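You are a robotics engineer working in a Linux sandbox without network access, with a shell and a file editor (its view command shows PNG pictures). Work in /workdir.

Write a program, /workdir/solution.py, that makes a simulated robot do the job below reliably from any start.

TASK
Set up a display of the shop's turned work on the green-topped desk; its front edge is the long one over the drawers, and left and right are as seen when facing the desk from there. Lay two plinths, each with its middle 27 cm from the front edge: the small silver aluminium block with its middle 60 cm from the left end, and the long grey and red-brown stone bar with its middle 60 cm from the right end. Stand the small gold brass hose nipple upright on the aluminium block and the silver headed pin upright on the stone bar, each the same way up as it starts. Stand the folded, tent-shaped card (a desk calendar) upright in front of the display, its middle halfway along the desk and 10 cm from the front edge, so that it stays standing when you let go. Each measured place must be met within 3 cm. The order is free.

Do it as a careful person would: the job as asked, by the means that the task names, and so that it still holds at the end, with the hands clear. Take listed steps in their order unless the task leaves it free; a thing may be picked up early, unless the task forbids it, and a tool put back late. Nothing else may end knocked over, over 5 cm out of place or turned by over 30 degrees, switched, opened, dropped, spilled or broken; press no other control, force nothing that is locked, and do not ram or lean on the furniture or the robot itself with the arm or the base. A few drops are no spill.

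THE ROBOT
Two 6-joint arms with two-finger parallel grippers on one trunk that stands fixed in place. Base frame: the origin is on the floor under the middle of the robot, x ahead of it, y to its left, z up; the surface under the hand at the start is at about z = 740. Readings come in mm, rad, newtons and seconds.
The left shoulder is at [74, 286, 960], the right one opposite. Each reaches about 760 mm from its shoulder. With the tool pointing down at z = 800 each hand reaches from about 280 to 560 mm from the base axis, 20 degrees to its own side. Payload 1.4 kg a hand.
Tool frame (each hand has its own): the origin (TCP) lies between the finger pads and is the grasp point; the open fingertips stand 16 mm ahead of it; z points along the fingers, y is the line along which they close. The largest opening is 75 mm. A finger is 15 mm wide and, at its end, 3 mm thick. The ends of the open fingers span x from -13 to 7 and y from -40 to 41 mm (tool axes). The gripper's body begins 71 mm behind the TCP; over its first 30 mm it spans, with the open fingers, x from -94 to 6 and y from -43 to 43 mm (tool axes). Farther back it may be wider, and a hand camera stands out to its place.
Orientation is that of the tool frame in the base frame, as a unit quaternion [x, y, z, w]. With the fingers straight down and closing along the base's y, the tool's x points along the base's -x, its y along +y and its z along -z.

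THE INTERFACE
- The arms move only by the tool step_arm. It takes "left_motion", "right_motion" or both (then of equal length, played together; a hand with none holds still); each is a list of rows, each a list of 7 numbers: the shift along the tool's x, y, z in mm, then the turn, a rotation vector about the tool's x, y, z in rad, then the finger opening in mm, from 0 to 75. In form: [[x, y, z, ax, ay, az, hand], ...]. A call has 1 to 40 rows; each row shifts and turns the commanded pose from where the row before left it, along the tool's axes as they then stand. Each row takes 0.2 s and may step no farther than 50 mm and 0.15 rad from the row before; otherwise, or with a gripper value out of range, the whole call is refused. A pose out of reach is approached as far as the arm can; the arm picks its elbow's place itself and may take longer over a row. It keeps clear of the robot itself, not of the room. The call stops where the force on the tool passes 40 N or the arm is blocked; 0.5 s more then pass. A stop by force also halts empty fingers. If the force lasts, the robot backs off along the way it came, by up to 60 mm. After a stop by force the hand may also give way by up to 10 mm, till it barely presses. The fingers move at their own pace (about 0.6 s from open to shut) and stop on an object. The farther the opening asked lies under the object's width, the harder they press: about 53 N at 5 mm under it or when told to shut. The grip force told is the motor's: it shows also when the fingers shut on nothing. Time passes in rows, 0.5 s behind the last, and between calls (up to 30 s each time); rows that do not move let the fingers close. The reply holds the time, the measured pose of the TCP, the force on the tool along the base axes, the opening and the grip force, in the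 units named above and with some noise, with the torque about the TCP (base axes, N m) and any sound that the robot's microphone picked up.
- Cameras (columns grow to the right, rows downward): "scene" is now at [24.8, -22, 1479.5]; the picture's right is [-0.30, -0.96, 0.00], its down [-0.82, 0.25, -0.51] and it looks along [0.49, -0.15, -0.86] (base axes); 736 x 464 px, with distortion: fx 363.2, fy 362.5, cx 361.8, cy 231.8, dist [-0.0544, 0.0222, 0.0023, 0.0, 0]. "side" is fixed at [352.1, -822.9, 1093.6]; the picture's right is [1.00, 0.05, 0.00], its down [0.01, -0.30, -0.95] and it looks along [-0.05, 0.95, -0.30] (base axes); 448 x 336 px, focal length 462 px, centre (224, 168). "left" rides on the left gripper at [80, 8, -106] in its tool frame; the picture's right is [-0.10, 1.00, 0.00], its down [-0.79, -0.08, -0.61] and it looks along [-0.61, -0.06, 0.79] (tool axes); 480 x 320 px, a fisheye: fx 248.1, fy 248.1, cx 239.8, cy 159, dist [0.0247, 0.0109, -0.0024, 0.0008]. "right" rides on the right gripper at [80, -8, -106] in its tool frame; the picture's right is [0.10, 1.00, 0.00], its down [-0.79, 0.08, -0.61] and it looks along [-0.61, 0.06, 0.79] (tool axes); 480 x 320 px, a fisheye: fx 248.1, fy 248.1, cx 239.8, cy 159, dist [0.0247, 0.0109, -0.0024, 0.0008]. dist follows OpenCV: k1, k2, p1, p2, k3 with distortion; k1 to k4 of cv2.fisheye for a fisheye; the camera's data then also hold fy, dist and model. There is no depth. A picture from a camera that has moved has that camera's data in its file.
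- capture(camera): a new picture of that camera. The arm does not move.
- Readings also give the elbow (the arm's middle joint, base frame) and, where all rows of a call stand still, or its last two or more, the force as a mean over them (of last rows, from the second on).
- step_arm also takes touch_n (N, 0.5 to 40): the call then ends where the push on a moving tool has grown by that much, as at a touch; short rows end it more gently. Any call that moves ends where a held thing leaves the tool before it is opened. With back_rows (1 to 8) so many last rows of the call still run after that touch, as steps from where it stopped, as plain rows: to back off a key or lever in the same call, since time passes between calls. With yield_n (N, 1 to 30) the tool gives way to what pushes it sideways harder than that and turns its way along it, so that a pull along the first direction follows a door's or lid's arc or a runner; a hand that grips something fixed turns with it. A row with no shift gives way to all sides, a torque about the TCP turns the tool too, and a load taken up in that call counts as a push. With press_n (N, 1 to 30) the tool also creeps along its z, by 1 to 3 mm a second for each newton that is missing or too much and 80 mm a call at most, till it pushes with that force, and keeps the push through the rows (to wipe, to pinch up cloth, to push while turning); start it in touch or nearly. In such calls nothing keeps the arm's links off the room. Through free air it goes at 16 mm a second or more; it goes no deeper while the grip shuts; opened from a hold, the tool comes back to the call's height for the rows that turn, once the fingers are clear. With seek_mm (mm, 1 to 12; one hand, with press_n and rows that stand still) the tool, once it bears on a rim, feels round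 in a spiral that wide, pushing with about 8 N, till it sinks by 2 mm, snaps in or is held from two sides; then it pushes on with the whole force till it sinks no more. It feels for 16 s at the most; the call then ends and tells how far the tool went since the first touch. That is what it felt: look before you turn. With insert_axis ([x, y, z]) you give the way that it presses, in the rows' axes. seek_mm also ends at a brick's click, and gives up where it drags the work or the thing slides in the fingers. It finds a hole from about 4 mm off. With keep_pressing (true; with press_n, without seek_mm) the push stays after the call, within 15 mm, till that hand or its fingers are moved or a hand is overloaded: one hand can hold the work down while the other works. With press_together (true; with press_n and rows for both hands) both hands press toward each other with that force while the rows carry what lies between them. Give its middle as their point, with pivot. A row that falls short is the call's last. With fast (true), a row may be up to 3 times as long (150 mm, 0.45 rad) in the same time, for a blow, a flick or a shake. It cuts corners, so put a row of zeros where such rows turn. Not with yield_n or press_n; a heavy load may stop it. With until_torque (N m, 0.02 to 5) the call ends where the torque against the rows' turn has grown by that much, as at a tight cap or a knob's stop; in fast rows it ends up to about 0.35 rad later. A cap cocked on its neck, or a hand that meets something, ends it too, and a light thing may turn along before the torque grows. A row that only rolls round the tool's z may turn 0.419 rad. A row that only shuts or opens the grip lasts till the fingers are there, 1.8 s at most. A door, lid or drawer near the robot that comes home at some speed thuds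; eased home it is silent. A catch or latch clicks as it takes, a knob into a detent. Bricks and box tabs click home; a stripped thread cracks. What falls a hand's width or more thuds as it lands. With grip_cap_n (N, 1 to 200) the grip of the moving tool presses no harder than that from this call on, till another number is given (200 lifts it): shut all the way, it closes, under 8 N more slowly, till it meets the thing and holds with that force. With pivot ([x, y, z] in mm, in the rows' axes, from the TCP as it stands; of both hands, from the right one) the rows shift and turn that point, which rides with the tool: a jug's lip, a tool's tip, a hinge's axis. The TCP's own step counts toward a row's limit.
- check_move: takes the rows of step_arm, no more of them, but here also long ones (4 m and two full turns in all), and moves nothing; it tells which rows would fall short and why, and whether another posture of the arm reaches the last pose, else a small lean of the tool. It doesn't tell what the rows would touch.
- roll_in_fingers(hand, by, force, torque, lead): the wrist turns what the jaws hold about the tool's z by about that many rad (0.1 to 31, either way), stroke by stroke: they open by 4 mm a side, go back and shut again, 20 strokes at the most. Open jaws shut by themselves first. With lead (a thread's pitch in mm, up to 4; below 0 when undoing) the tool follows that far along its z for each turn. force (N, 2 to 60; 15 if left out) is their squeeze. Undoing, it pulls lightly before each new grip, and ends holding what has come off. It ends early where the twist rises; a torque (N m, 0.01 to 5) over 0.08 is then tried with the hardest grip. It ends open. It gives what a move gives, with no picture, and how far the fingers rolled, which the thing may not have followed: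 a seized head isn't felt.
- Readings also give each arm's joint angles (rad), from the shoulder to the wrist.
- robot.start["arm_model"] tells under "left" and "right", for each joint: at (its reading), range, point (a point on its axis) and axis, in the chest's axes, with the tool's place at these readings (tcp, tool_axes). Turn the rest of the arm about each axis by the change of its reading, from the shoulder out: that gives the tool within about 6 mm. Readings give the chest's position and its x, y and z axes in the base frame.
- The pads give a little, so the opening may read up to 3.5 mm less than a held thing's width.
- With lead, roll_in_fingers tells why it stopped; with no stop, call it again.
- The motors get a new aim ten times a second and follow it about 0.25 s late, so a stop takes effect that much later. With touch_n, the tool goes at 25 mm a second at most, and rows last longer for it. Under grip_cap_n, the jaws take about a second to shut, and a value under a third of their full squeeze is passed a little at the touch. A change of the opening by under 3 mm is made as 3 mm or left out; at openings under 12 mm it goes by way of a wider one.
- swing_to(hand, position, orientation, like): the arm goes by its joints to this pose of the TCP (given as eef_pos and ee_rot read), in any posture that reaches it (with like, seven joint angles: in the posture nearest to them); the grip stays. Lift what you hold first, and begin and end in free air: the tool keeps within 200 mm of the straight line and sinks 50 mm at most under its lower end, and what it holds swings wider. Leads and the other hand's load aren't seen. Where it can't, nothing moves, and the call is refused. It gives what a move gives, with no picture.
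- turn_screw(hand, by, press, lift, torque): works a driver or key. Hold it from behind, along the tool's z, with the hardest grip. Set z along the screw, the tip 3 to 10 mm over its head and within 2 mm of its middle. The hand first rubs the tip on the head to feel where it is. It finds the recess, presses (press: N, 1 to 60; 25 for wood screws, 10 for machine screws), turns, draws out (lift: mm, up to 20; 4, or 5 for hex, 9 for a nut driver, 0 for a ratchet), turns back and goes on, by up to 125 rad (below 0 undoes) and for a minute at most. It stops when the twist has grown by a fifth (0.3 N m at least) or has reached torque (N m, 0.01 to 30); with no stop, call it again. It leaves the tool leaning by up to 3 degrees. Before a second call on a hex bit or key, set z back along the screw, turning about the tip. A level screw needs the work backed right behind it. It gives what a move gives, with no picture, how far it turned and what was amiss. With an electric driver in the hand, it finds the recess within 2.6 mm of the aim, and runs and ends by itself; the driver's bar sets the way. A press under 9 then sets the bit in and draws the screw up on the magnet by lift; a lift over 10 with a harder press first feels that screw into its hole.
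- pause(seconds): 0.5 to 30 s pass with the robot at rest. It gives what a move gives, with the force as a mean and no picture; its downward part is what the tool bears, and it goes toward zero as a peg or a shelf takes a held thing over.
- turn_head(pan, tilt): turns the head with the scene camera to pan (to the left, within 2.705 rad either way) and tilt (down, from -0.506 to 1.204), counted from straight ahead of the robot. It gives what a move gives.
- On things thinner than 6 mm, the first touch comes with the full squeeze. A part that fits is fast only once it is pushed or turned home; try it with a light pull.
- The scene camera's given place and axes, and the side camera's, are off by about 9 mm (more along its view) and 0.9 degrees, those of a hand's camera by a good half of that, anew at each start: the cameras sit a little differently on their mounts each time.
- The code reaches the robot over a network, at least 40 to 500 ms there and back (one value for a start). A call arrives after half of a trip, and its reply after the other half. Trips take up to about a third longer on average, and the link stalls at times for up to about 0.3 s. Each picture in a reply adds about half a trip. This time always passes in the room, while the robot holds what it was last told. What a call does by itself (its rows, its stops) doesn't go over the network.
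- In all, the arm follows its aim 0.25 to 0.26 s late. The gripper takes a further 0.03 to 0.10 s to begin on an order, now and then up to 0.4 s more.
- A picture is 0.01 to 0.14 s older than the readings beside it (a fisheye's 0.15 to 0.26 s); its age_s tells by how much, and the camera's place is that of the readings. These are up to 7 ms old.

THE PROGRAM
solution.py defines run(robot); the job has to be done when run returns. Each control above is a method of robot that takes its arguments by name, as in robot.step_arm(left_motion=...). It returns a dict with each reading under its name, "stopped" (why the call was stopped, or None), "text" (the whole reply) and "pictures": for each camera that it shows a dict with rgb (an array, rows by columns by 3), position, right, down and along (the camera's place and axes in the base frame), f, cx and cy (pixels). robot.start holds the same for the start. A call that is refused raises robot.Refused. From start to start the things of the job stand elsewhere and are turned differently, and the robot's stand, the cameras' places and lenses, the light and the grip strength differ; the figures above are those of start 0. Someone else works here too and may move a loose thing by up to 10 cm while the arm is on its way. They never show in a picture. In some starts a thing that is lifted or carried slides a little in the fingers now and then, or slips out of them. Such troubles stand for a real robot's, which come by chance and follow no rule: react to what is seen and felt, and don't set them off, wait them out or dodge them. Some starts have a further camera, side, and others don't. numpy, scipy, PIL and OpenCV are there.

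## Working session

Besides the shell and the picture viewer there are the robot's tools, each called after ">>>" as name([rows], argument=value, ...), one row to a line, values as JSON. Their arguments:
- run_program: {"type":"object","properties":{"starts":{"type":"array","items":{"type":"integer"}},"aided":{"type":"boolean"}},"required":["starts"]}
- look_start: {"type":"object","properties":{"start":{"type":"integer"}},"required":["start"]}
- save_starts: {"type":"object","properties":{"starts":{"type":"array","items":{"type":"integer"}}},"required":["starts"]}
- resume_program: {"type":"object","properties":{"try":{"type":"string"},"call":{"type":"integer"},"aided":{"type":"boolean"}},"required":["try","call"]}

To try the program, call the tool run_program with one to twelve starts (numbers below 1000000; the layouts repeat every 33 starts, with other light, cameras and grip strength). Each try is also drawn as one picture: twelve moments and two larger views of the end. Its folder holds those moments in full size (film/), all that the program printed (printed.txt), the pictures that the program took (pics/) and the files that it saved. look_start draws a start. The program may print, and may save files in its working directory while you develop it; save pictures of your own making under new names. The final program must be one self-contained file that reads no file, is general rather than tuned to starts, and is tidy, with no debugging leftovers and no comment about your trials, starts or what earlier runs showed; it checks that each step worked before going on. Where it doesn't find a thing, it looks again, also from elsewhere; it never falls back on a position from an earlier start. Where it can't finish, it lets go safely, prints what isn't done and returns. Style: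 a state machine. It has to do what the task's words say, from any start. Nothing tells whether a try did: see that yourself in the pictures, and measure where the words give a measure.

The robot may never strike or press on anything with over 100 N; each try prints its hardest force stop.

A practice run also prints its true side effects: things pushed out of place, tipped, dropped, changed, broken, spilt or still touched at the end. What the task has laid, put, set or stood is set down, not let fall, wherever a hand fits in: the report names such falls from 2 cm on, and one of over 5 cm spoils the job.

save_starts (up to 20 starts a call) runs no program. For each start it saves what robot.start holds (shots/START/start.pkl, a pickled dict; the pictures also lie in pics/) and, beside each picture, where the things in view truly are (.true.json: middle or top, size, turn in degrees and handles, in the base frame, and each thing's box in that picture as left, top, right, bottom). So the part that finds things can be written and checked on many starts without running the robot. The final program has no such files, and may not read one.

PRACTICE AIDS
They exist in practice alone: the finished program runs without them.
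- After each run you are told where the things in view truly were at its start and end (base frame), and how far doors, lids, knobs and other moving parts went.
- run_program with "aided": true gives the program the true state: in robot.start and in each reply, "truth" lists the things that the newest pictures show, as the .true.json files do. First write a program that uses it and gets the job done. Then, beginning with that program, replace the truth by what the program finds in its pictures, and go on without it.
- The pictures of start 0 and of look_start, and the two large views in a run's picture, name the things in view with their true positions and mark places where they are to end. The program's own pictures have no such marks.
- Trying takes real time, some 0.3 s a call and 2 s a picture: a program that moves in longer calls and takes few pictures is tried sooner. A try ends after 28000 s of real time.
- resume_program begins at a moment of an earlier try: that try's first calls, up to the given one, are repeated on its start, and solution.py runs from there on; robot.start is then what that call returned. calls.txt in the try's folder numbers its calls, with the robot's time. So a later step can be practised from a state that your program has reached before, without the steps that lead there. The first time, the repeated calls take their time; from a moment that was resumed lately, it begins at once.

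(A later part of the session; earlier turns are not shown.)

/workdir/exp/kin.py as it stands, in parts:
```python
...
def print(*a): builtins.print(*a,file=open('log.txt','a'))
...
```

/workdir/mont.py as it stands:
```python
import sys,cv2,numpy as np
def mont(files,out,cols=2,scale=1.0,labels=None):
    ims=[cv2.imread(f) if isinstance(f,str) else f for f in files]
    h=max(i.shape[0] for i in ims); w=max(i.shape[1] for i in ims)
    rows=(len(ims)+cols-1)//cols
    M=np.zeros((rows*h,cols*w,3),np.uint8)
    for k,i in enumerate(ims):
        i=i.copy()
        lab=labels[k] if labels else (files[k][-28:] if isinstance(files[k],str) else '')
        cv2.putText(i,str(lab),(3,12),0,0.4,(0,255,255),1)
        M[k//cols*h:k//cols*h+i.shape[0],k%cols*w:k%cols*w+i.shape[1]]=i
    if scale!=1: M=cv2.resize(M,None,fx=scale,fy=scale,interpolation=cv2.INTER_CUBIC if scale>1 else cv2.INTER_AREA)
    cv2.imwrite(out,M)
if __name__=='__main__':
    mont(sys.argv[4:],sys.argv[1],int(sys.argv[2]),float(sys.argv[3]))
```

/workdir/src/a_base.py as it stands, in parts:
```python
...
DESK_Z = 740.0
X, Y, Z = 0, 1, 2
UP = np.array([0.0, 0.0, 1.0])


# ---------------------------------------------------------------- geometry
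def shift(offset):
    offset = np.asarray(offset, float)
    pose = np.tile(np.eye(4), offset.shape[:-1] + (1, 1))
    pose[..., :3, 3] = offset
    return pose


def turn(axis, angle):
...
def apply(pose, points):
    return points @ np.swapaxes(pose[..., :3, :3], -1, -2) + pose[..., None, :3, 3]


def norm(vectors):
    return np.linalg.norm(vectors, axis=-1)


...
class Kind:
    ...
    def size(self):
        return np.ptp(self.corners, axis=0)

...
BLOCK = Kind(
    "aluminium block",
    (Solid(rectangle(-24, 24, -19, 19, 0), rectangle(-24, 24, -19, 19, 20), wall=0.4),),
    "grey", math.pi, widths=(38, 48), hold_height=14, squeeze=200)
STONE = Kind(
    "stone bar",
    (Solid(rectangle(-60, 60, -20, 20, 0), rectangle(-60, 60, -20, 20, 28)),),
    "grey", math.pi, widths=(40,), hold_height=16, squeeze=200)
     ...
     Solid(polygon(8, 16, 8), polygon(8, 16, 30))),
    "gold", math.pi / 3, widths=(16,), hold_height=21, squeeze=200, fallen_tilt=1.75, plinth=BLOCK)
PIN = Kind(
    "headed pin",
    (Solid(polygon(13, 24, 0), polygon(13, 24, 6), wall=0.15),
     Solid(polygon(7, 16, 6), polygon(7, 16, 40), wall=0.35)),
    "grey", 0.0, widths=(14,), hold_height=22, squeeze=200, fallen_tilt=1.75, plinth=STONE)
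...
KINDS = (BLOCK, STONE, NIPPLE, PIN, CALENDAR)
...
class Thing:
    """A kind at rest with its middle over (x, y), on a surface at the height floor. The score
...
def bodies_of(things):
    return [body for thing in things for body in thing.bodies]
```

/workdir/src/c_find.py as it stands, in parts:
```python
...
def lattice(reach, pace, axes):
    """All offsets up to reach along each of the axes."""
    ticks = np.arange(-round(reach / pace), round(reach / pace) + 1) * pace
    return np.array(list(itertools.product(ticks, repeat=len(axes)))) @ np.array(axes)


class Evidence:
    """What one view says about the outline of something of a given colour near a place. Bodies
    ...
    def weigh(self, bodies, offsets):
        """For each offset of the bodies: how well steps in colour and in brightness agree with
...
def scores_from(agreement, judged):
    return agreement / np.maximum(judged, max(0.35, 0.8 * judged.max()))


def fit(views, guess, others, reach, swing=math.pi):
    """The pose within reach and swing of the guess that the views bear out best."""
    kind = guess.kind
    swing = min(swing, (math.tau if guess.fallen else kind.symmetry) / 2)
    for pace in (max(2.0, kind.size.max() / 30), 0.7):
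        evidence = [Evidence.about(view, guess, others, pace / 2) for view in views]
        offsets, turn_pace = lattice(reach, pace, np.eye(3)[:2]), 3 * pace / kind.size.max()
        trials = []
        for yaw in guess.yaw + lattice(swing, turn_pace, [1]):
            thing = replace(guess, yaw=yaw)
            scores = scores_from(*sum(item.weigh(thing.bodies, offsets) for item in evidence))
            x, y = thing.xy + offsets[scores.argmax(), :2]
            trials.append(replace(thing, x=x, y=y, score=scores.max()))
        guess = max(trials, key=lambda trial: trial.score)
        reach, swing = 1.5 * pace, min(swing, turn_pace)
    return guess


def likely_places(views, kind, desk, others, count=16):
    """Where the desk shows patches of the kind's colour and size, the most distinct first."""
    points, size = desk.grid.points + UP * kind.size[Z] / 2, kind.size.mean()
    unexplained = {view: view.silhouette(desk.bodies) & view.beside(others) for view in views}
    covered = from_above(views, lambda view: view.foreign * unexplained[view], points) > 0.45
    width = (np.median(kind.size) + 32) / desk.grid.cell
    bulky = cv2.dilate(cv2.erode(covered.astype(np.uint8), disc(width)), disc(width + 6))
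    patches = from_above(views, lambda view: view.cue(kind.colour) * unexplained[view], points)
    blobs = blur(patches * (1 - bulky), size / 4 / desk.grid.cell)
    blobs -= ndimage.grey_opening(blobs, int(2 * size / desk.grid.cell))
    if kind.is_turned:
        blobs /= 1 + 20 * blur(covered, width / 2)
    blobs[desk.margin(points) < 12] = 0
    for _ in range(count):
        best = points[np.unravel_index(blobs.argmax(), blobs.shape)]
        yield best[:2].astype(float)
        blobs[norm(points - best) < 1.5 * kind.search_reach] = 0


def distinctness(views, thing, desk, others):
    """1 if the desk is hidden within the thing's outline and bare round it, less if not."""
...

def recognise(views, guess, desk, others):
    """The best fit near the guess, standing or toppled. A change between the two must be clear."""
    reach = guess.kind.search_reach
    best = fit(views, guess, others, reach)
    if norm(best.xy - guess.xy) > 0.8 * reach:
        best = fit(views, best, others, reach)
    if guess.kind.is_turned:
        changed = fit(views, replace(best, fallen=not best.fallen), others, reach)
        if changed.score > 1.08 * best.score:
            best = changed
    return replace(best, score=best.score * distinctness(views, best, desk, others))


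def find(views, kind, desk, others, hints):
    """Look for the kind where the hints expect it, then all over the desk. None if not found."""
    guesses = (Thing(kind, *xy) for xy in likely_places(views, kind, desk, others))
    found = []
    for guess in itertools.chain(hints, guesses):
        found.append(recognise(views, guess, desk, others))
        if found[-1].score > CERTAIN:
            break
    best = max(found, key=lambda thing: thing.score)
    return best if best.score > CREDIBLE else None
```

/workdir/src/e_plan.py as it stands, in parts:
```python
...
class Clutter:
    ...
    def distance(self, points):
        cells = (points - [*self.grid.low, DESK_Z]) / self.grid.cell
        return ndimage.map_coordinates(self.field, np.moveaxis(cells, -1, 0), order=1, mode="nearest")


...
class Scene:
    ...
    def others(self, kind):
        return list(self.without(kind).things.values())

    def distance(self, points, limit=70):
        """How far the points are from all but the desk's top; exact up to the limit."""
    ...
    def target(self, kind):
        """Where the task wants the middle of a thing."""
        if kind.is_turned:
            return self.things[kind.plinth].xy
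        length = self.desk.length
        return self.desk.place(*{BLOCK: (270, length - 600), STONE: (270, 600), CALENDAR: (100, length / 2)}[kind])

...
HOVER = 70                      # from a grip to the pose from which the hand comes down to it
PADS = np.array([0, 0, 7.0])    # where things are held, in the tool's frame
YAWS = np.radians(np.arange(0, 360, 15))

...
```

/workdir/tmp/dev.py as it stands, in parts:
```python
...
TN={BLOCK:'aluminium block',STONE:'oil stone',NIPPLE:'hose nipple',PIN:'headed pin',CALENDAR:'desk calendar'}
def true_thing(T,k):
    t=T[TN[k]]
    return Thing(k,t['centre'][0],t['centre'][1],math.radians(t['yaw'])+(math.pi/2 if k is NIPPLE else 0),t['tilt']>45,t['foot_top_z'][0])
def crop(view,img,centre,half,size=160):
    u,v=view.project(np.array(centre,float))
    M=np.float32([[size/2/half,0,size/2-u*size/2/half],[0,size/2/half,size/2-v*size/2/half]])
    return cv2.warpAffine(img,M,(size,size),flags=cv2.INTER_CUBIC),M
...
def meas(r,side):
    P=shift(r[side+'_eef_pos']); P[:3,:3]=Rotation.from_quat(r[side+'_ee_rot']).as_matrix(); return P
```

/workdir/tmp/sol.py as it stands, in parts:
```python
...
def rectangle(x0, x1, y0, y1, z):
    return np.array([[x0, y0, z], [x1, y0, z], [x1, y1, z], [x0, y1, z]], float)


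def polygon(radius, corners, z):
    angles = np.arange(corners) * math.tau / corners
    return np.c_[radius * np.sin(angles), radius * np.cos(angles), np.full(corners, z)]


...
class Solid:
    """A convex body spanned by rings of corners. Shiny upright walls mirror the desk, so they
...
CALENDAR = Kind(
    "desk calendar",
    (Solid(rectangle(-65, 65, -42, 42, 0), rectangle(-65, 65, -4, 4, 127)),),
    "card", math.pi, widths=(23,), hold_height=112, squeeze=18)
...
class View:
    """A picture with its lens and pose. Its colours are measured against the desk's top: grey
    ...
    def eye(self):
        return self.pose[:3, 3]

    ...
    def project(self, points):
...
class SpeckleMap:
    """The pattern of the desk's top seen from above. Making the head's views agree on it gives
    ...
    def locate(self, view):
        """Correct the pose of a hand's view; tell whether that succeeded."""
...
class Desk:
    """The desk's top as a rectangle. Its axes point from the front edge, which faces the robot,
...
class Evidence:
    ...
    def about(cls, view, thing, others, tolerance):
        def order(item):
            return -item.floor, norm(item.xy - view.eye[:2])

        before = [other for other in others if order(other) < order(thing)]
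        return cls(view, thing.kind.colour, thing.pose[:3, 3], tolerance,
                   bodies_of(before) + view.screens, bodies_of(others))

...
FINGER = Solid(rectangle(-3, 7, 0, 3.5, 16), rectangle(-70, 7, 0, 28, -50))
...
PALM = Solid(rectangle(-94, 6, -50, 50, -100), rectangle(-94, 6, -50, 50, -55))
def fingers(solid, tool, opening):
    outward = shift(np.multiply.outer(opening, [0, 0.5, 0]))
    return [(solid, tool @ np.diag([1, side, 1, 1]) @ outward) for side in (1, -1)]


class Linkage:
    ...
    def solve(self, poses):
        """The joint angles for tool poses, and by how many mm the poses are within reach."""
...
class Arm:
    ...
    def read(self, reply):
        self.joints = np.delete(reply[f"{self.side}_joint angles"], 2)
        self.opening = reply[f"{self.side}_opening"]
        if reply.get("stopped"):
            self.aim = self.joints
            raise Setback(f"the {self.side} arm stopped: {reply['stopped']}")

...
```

View /workdir/tmp/a.png

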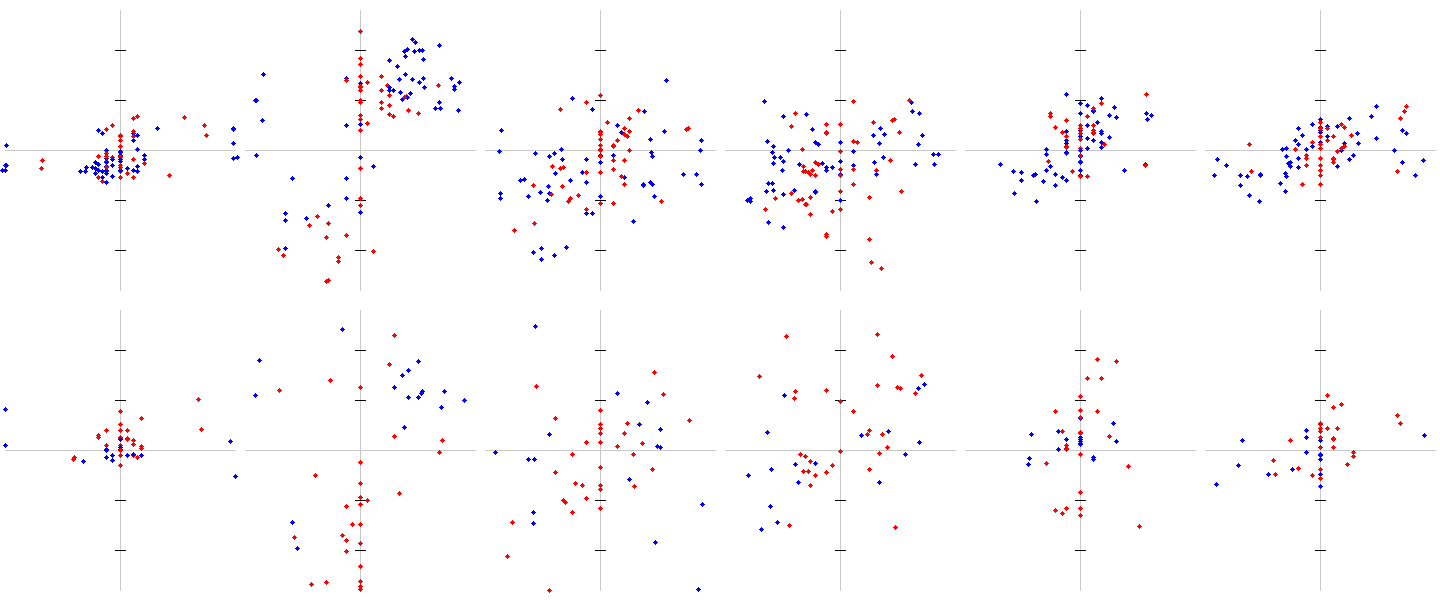

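```bash
cd /workdir; cat > tmp/v.py <<'E'
import sys,pickle; sys.path[:0]=['/workdir']
from mont import *
L=pickle.load(open(sys.argv[1]+'/log.pkl','rb'))
idx=[int(a) for a in sys.argv[4:]]
def im(l):
    a=l['pic']['rgb'][...,::-1]
    return (a[:260,70:410] if l['cam']!='scene' else a).copy()
mont([im(L[i]) for i in idx],'/workdir/tmp/a.png',int(sys.argv[2]),float(sys.argv[3]),[f"{i} {L[i]['cam']} {L[i]['tag']}" for i in idx])
E
python tmp/v.py runs/007_start9 4 1.0 7 9 20 22 51 53 54 56 64 65 67 79
```

```text
(no output)
```

View /workdir/tmp/a.png

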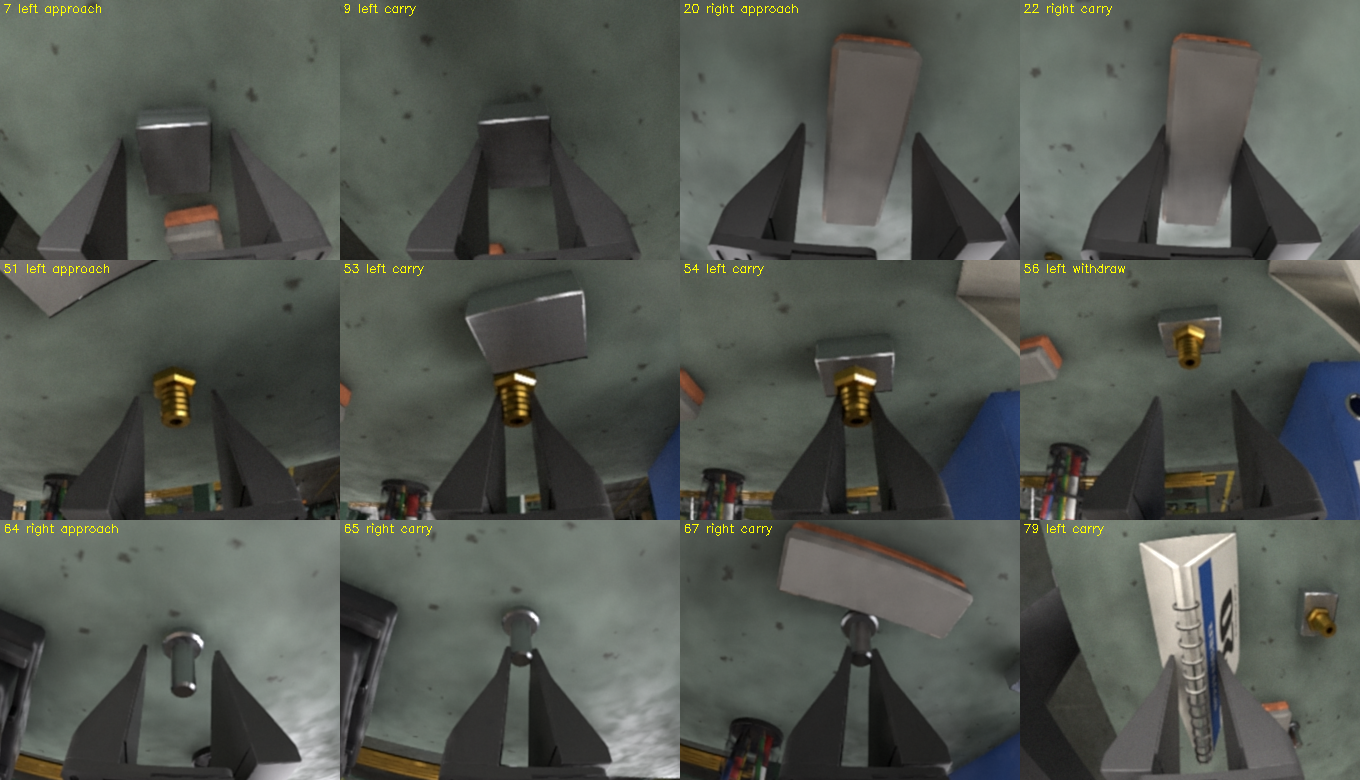

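```bash
cd /workdir; python - <<'E'
s=open('/workdir/src/c_find.py').read()
s=s.replace('''def fit(views''','''def can_rest(thing, offsets, others):
    """For each offset: whether the thing would be borne there, and be outside all the others."""
    feet = np.r_[thing.xy, thing.floor] + offsets
    borne, free = np.full(len(feet), thing.floor == DESK_Z), True
    for other in others:
        borne |= other.distance(feet - 3 * UP) < 0
        free &= other.distance(feet + 10 * UP) > 6
    return borne & free


def fit(views''',1)
s=s.replace('''            x, y = thing.xy + offsets''','''            if kind.is_turned:
                scores *= can_rest(thing, offsets, others)
            x, y = thing.xy + offsets''')
s=s.replace('''def likely_places''','''def fit_held(view, kind, tool, held, others):
    """The tool's pose in the frame of a thing that may have slid or turned between the pads,
    and the score of that fit."""
    expected = pose = tool @ np.linalg.inv(held)
    for pace, reach, swing in ((3.0, 33, 0.6), (1.0, 5, 0.12)):
        evidence = Evidence(view, kind.colour, tool[:3, 3], pace / 2, view.screens, bodies_of(others))
        offsets, pivot = lattice(reach, pace, tool[:3, [X, Z]].T), tool @ shift(PADS)
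        trials = []
        for angle in lattice(swing, 2.5 * pace / kind.size.max(), [1]):
            turned = pivot @ turn(Y, angle) @ np.linalg.solve(pivot, pose)
            scores = scores_from(*evidence.weigh([(solid, turned) for solid in kind.solids], offsets))
            moved = turned[:3, 3] + offsets - expected[:3, 3]
            scores -= norm(moved * [2, 2, 1]) / 1000 + norm(turned[:3, Z] - expected[:3, Z]) / 10
            trials.append((shift(offsets[scores.argmax()]) @ turned, scores.max()))
        pose, score = max(trials, key=lambda trial: trial[1])
    return np.linalg.solve(pose, tool), score


def likely_places''',1)
a=s.index('def recognise'); b=s.index('def find(')
s=s[:a]+'''def recognise(views, guess, desk, others):
    """The best fit near the guess. A turned part may stand or lie, on the desk or on a plinth;
    any other way than the guessed one has to fit clearly better."""
    reach = guess.kind.search_reach
    best = fit(views, guess, others, reach)
    if norm(best.xy - guess.xy) > 0.8 * reach:
        best = fit(views, best, others, reach)
    if guess.kind.is_turned:
        floors = [DESK_Z] + [other.top for other in others if other.kind in (BLOCK, STONE)
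                             and other.distance(best.corners).min() < reach]
        rivals = [fit(views, replace(best, floor=floor, fallen=fallen), others, reach + abs(floor - best.floor))
                  for floor in floors for fallen in (False, True)
                  if (floor, fallen) != (best.floor, best.fallen)]
        rival = max(rivals, key=lambda thing: thing.score * (0.93 if thing.fallen else 1))
        if rival.score > 1.08 * best.score:
            best = rival
    return replace(best, score=best.score * distinctness(views, best, desk, others))


'''+s[b:]
open('/workdir/src/c_find.py','w').write(s)
s=open('/workdir/src/e_plan.py').read()
s=s.replace("PADS = np.array([0, 0, 7.0])    # where things are held, in the tool's frame\n","")
open('/workdir/src/e_plan.py','w').write(s)
s=open('/workdir/src/a_base.py').read()
s=s.replace("UP = np.array([0.0, 0.0, 1.0])\n","UP = np.array([0.0, 0.0, 1.0])\nPADS = np.array([-1.0, 0.0, 7.0])       # where things are held, in the tool's frame\n").replace("hold_height=21","hold_height=24")
open('/workdir/src/a_base.py','w').write(s)
E
cat >> tmp/dev.py <<'E'
def hand_view(l):
    v=View(l['pic']); v.pose=l['pose']; v.located=l['located']; tool=v.pose@np.linalg.inv(l['mount'])
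    v.screens=fingers(FINGER,tool,l['r'][l['cam']+'_opening'])+[(PALM,tool)]
    return v,tool
KN={k.name:k for k in KINDS}
E
cat > tmp/t.py <<'E'
from dev import *
L=pickle.load(open('runs/007_start9/log.pkl','rb'))
for i,l in enumerate(L):
    if l.get('held') is None: continue
    v,tool=hand_view(l); k=KN[l['kind']]; t0=time.time()
    H,s=fit_held(v,k,tool,l['held'],[true_thing(l['T'],o) for o in KINDS if o is not k])
    P=tool@np.linalg.inv(H); t=l['T'][TN[k]]
    print(i,k.name,f"{s:.2f}",(P@[0,0,k.size[Z]/2,1])[:3]-t['centre'],'foot',round(apply(P,k.corners)[:,Z].min()-t['foot_top_z'][0],1),'tilt',np.degrees(np.arccos(P[2,2])).round(),t['tilt'],round(time.time()-t0,2))
V=[View(l['pic']) for l in L[:4]]; M=SpeckleMap(V); D=Desk(V)
HV=[View(L[i]['pic']) for i in (71,73)]
for v in HV: v.pose=v.told@M.mount
T=L[73]['T']; oth=[true_thing(T,o) for o in KINDS if o is not PIN]
for vs in (HV,HV+[hand_view(L[69])[0]],[hand_view(L[69])[0]]):
    r=recognise(vs,Thing(PIN,476,-96,floor=768),D,oth); print(r.xy,r.floor,r.fallen,r.score,T['headed pin']['centre'])
E
python tmp/t.py
```

```text
8 aluminium block 0.69 [-0.31 -1.17 11.07] foot 2.0 tilt 24.0 1 0.05
9 aluminium block 0.65 [ 0.63 -1.38 -3.04] foot -3.5 tilt 3.0 1 0.04
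10 aluminium block 0.54 [  0.42 -18.17 -20.75] foot -29.9 tilt 25.0 1 0.05
11 aluminium block 0.56 [0.64 1.41 1.27] foot 0.9 tilt 1.0 1 0.04
21 stone bar 0.55 [-0.26  0.87 -4.97] foot -9.8 tilt 5.0 0 0.07
22 stone bar 0.57 [-0.16  1.63 -5.52] foot -9.2 tilt 4.0 1 0.07
23 stone bar 0.53 [ 0.32  1.64 -7.45] foot -9.5 tilt 2.0 1 0.07
24 stone bar 0.55 [ 0.25  1.57 -7.  ] foot -9.7 tilt 2.0 0 0.07
52 hose nipple 0.53 [-3.33  1.48 -2.79] foot -7.7 tilt 34.0 0 0.03
53 hose nipple 0.58 [ 5.58 -0.66 -2.34] foot -2.8 tilt 7.0 2 0.03
54 hose nipple 0.48 [-6.69  0.32 -0.54] foot -4.3 tilt 32.0 2 0.03
55 hose nipple 0.51 [-6.5   0.91 -3.05] foot -7.9 tilt 34.0 0 0.03
65 headed pin 0.52 [-1.45 -0.73  3.2 ] foot 2.3 tilt 4.0 0 0.05
66 headed pin 0.57 [-1.73 -0.68  2.72] foot 1.5 tilt 6.0 2 0.04
67 headed pin 0.48 [ 0.14  0.32 -0.52] foot 0.3 tilt 1.0 3 0.04
68 headed pin 0.43 [ 1.2   0.61 -3.1 ] foot -2.1 tilt 0.0 4 0.05
78 desk calendar 0.71 [1.   5.87 2.41] foot -2.1 tilt 5.0 0 0.15
79 desk calendar 0.70 [0.39 6.9  5.52] foot 1.0 tilt 6.0 0 0.15
80 desk calendar 0.70 [0.65 6.29 5.86] foot 1.1 tilt 6.0 0 0.16
81 desk calendar 0.70 [0.77 6.14 6.15] foot 1.7 tilt 6.0 0 0.16
[477.7 -95.2] 740.0 True 0.7709651028628484 [479.0, -95.0, 760.0]
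[478.5 -94.7] 740.0 False 0.5968332097996003 [479.0, -95.0, 760.0]
[477.9 -95.3] 740.0 False 0.5804512093607344 [479.0, -95.0, 760.0]
```

```bash
cd /workdir; python - <<'E'
s=open('/workdir/src/c_find.py').read()
s=s.replace("tool[:3, 3], pace / 2, view.screens, bodies_of(others))","tool[:3, 3], pace / 2, behind=view.screens + bodies_of(others))")
s=s.replace("norm(moved * [2, 2, 1]) / 1000 + norm(turned[:3, Z] - expected[:3, Z]) / 10","norm(moved * [6, 6, 2]) / 1000 + norm(turned[:3, Z] - expected[:3, Z]) / 4")
s=s.replace("((3.0, 33, 0.6), (1.0, 5, 0.12))","((2.0, 32, 0.6), (0.7, 3, 0.1))")
open('/workdir/src/c_find.py','w').write(s)
E
cat >> tmp/dev.py <<'E'
def overlay(v,l,bodies,half=110,size=330):
    tool=v.pose@np.linalg.inv(l['mount'])
    im,M=crop(v,cv2.convertScaleAbs(l['pic']['rgb'][...,::-1].copy(),alpha=1.3),(tool@[0,0,20,1])[:3],half,size)
    for bs,col in ((bodies,(0,0,255)),(v.screens,(255,255,0))):
        for s_,p in bs:
            for q in v.project(apply(p,s_.edge_points))@M[:,:2].T+M[:,2]: cv2.circle(im,(int(q[0]),int(q[1])),0,col,-1)
    return im
E
python - <<'E'
s=open('/workdir/tmp/t.py').read()
s=s[:s.index("V=[View")].replace("for i,l in","ims=[]\nfor i,l in")+'''    if i in (8,10,22,24,54,65,67,79): ims.append(overlay(v,l,[(x,P) for x in k.solids],60 if k.size[0]<100 else 120,360))
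mont(ims,'tmp/a.png',4)
'''
open('/workdir/tmp/t.py','w').write(s)
E
python tmp/t.py
```

```text
8 aluminium block 0.58 [ 0.02  0.41 -2.26] foot -2.5 tilt 0.0 1 0.11
9 aluminium block 0.61 [ 0.74 -0.27 -1.99] foot -2.1 tilt 2.0 1 0.1
10 aluminium block 0.56 [0.37 1.9  1.07] foot 0.7 tilt 1.0 1 0.11
11 aluminium block 0.60 [0.64 1.41 1.27] foot 0.9 tilt 1.0 1 0.11
21 stone bar 0.58 [-0.26  0.21 -2.7 ] foot -2.9 tilt 0.0 0 0.15
22 stone bar 0.60 [-0.15  0.96 -3.15] foot -2.6 tilt 0.0 1 0.15
23 stone bar 0.62 [ 0.38  1.17 -2.98] foot -3.9 tilt 1.0 1 0.15
24 stone bar 0.64 [ 0.2   1.15 -2.53] foot -2.7 tilt 1.0 0 0.15
52 hose nipple 0.74 [ 2.46 -0.47 -0.68] foot -0.7 tilt 0.0 0 0.08
53 hose nipple 0.70 [ 3.62 -0.34 -1.59] foot -1.0 tilt 2.0 2 0.08
54 hose nipple 0.72 [ 2.98  0.35 -1.12] foot -0.4 tilt 1.0 2 0.08
55 hose nipple 0.67 [-1.63  0.92  0.67] foot 0.6 tilt 0.0 0 0.08
65 headed pin 0.52 [ 0.48 -0.23  1.01] foot 0.8 tilt 1.0 0 0.11
66 headed pin 0.54 [-1.24 -0.58  2.04] foot 1.0 tilt 5.0 2 0.11
67 headed pin 0.49 [-1.56 -0.13  0.  ] foot 0.8 tilt 1.0 3 0.1
68 headed pin 0.62 [ 5.18  1.57 37.94] foot 37.9 tilt 5.0 4 0.11
78 desk calendar 0.68 [1.   6.03 2.42] foot -1.7 tilt 5.0 0 0.42
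79 desk calendar 0.67 [0.39 6.05 1.53] foot -2.7 tilt 5.0 0 0.42
80 desk calendar 0.68 [0.66 5.99 3.43] foot -0.2 tilt 5.0 0 0.42
81 desk calendar 0.68 [0.77 5.84 3.02] foot -0.3 tilt 4.0 0 0.42
```

View /workdir/tmp/a.png

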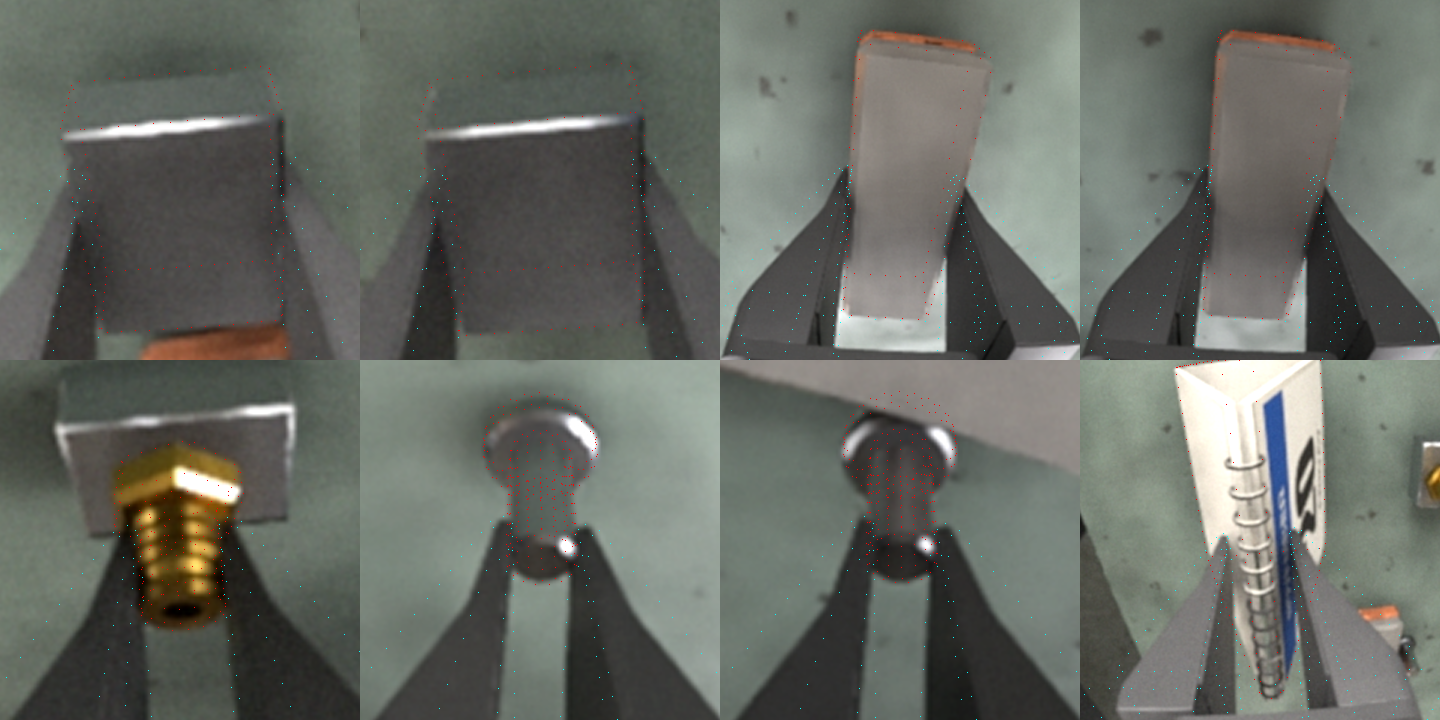

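```bash
cd /workdir; cat > tmp/t2.py <<'E'
from dev import *
sets={k:[] for k in KINDS}
for f in sorted(glob.glob('runs/00[567]*/log.pkl')):
    L=pickle.load(open(f,'rb'))
    S=[l for l in L if l['cam']=='scene'][:4]; V=[View(l['pic']) for l in S]; M=SpeckleMap(V)
    n=0
    for l in L:
        if l['cam'] not in('left','right') or l['r'][l['cam']+'_opening']<39 or l.get('held') is not None: continue
        if 'pose' in l: v=hand_view(l)[0]
        else:
            v=View(l['pic']); n+=1
            if n>3 and '005' not in f or not M.locate(v): continue
            tool=v.pose@np.linalg.solve(v.told,meas(l['r'],l['cam'])); v.screens=fingers(FINGER,tool,l['r'][l['cam']+'_opening'])+[(PALM,tool)]
        for k in KINDS:
            t=true_thing(l['T'],k)
            if norm(t.xy-np.array(l['r'][l['cam']+'_eef_pos'][:2]))<80 and t.floor==740:
                sets[k].append((Evidence.about(v,t,[],0.4),t,[]))
    for k in (CALENDAR,):
        t=true_thing(S[3]['T'],k); sets[k].append((Evidence.about(V[3],t,[],0.4),t,[]))
O=lattice(1.5,.75,np.eye(3)[:2])
def opt(k,shape,p,steps):
    p=np.array(p,float)
    def tot(p):
        S=shape(p); return np.mean([scores_from(*e.weigh([(s,t.pose) for s in S],O)).max() for e,t,_ in sets[k]])
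    b0=best=tot(p)
    for it in range(8):
        for i,st in enumerate(steps):
            for d in (st,-st):
                q=p.copy(); q[i]+=d
                if q[i]<=0: continue
                s=tot(q)
                if s>best: best,p=s,q
    print(k.name,len(sets[k]),round(b0,3),round(best,3),p)
opt(CALENDAR,lambda p:[Solid(rectangle(-p[0],p[0],-p[1],p[1],0),rectangle(-p[0],p[0],-p[2],p[2],p[3]))],[65,42,4,127],[1,1,1,1.5])
opt(STONE,lambda p:[Solid(rectangle(-p[0],p[0],-p[1],p[1],0),rectangle(-p[0],p[0],-p[1],p[1],p[2]))],[60,20,28],[.5,.5,.5])
opt(BLOCK,lambda p:[Solid(rectangle(-p[0],p[0],-p[1],p[1],0),rectangle(-p[0],p[0],-p[1],p[1],p[2]),wall=p[3])],[24,19,20,.4],[.5,.5,.5,.1])
opt(PIN,lambda p:[Solid(polygon(p[0],24,0),polygon(p[0],24,p[1]),wall=.15),Solid(polygon(p[2],16,p[1]),polygon(p[2],16,p[3]),wall=.35)],[13,6,7,40],[.5,.5,.5,.5])
E
python tmp/t2.py
```

```text
desk calendar 33 0.798 0.813 [ 65.   43.    5.  128.5]
stone bar 6 0.597 0.619 [59.  19.5 28. ]
aluminium block 9 0.406 0.414 [23.5 18.5 19.5  0.4]
headed pin 9 0.67 0.681 [12.5  7.   7.  39.5]
```

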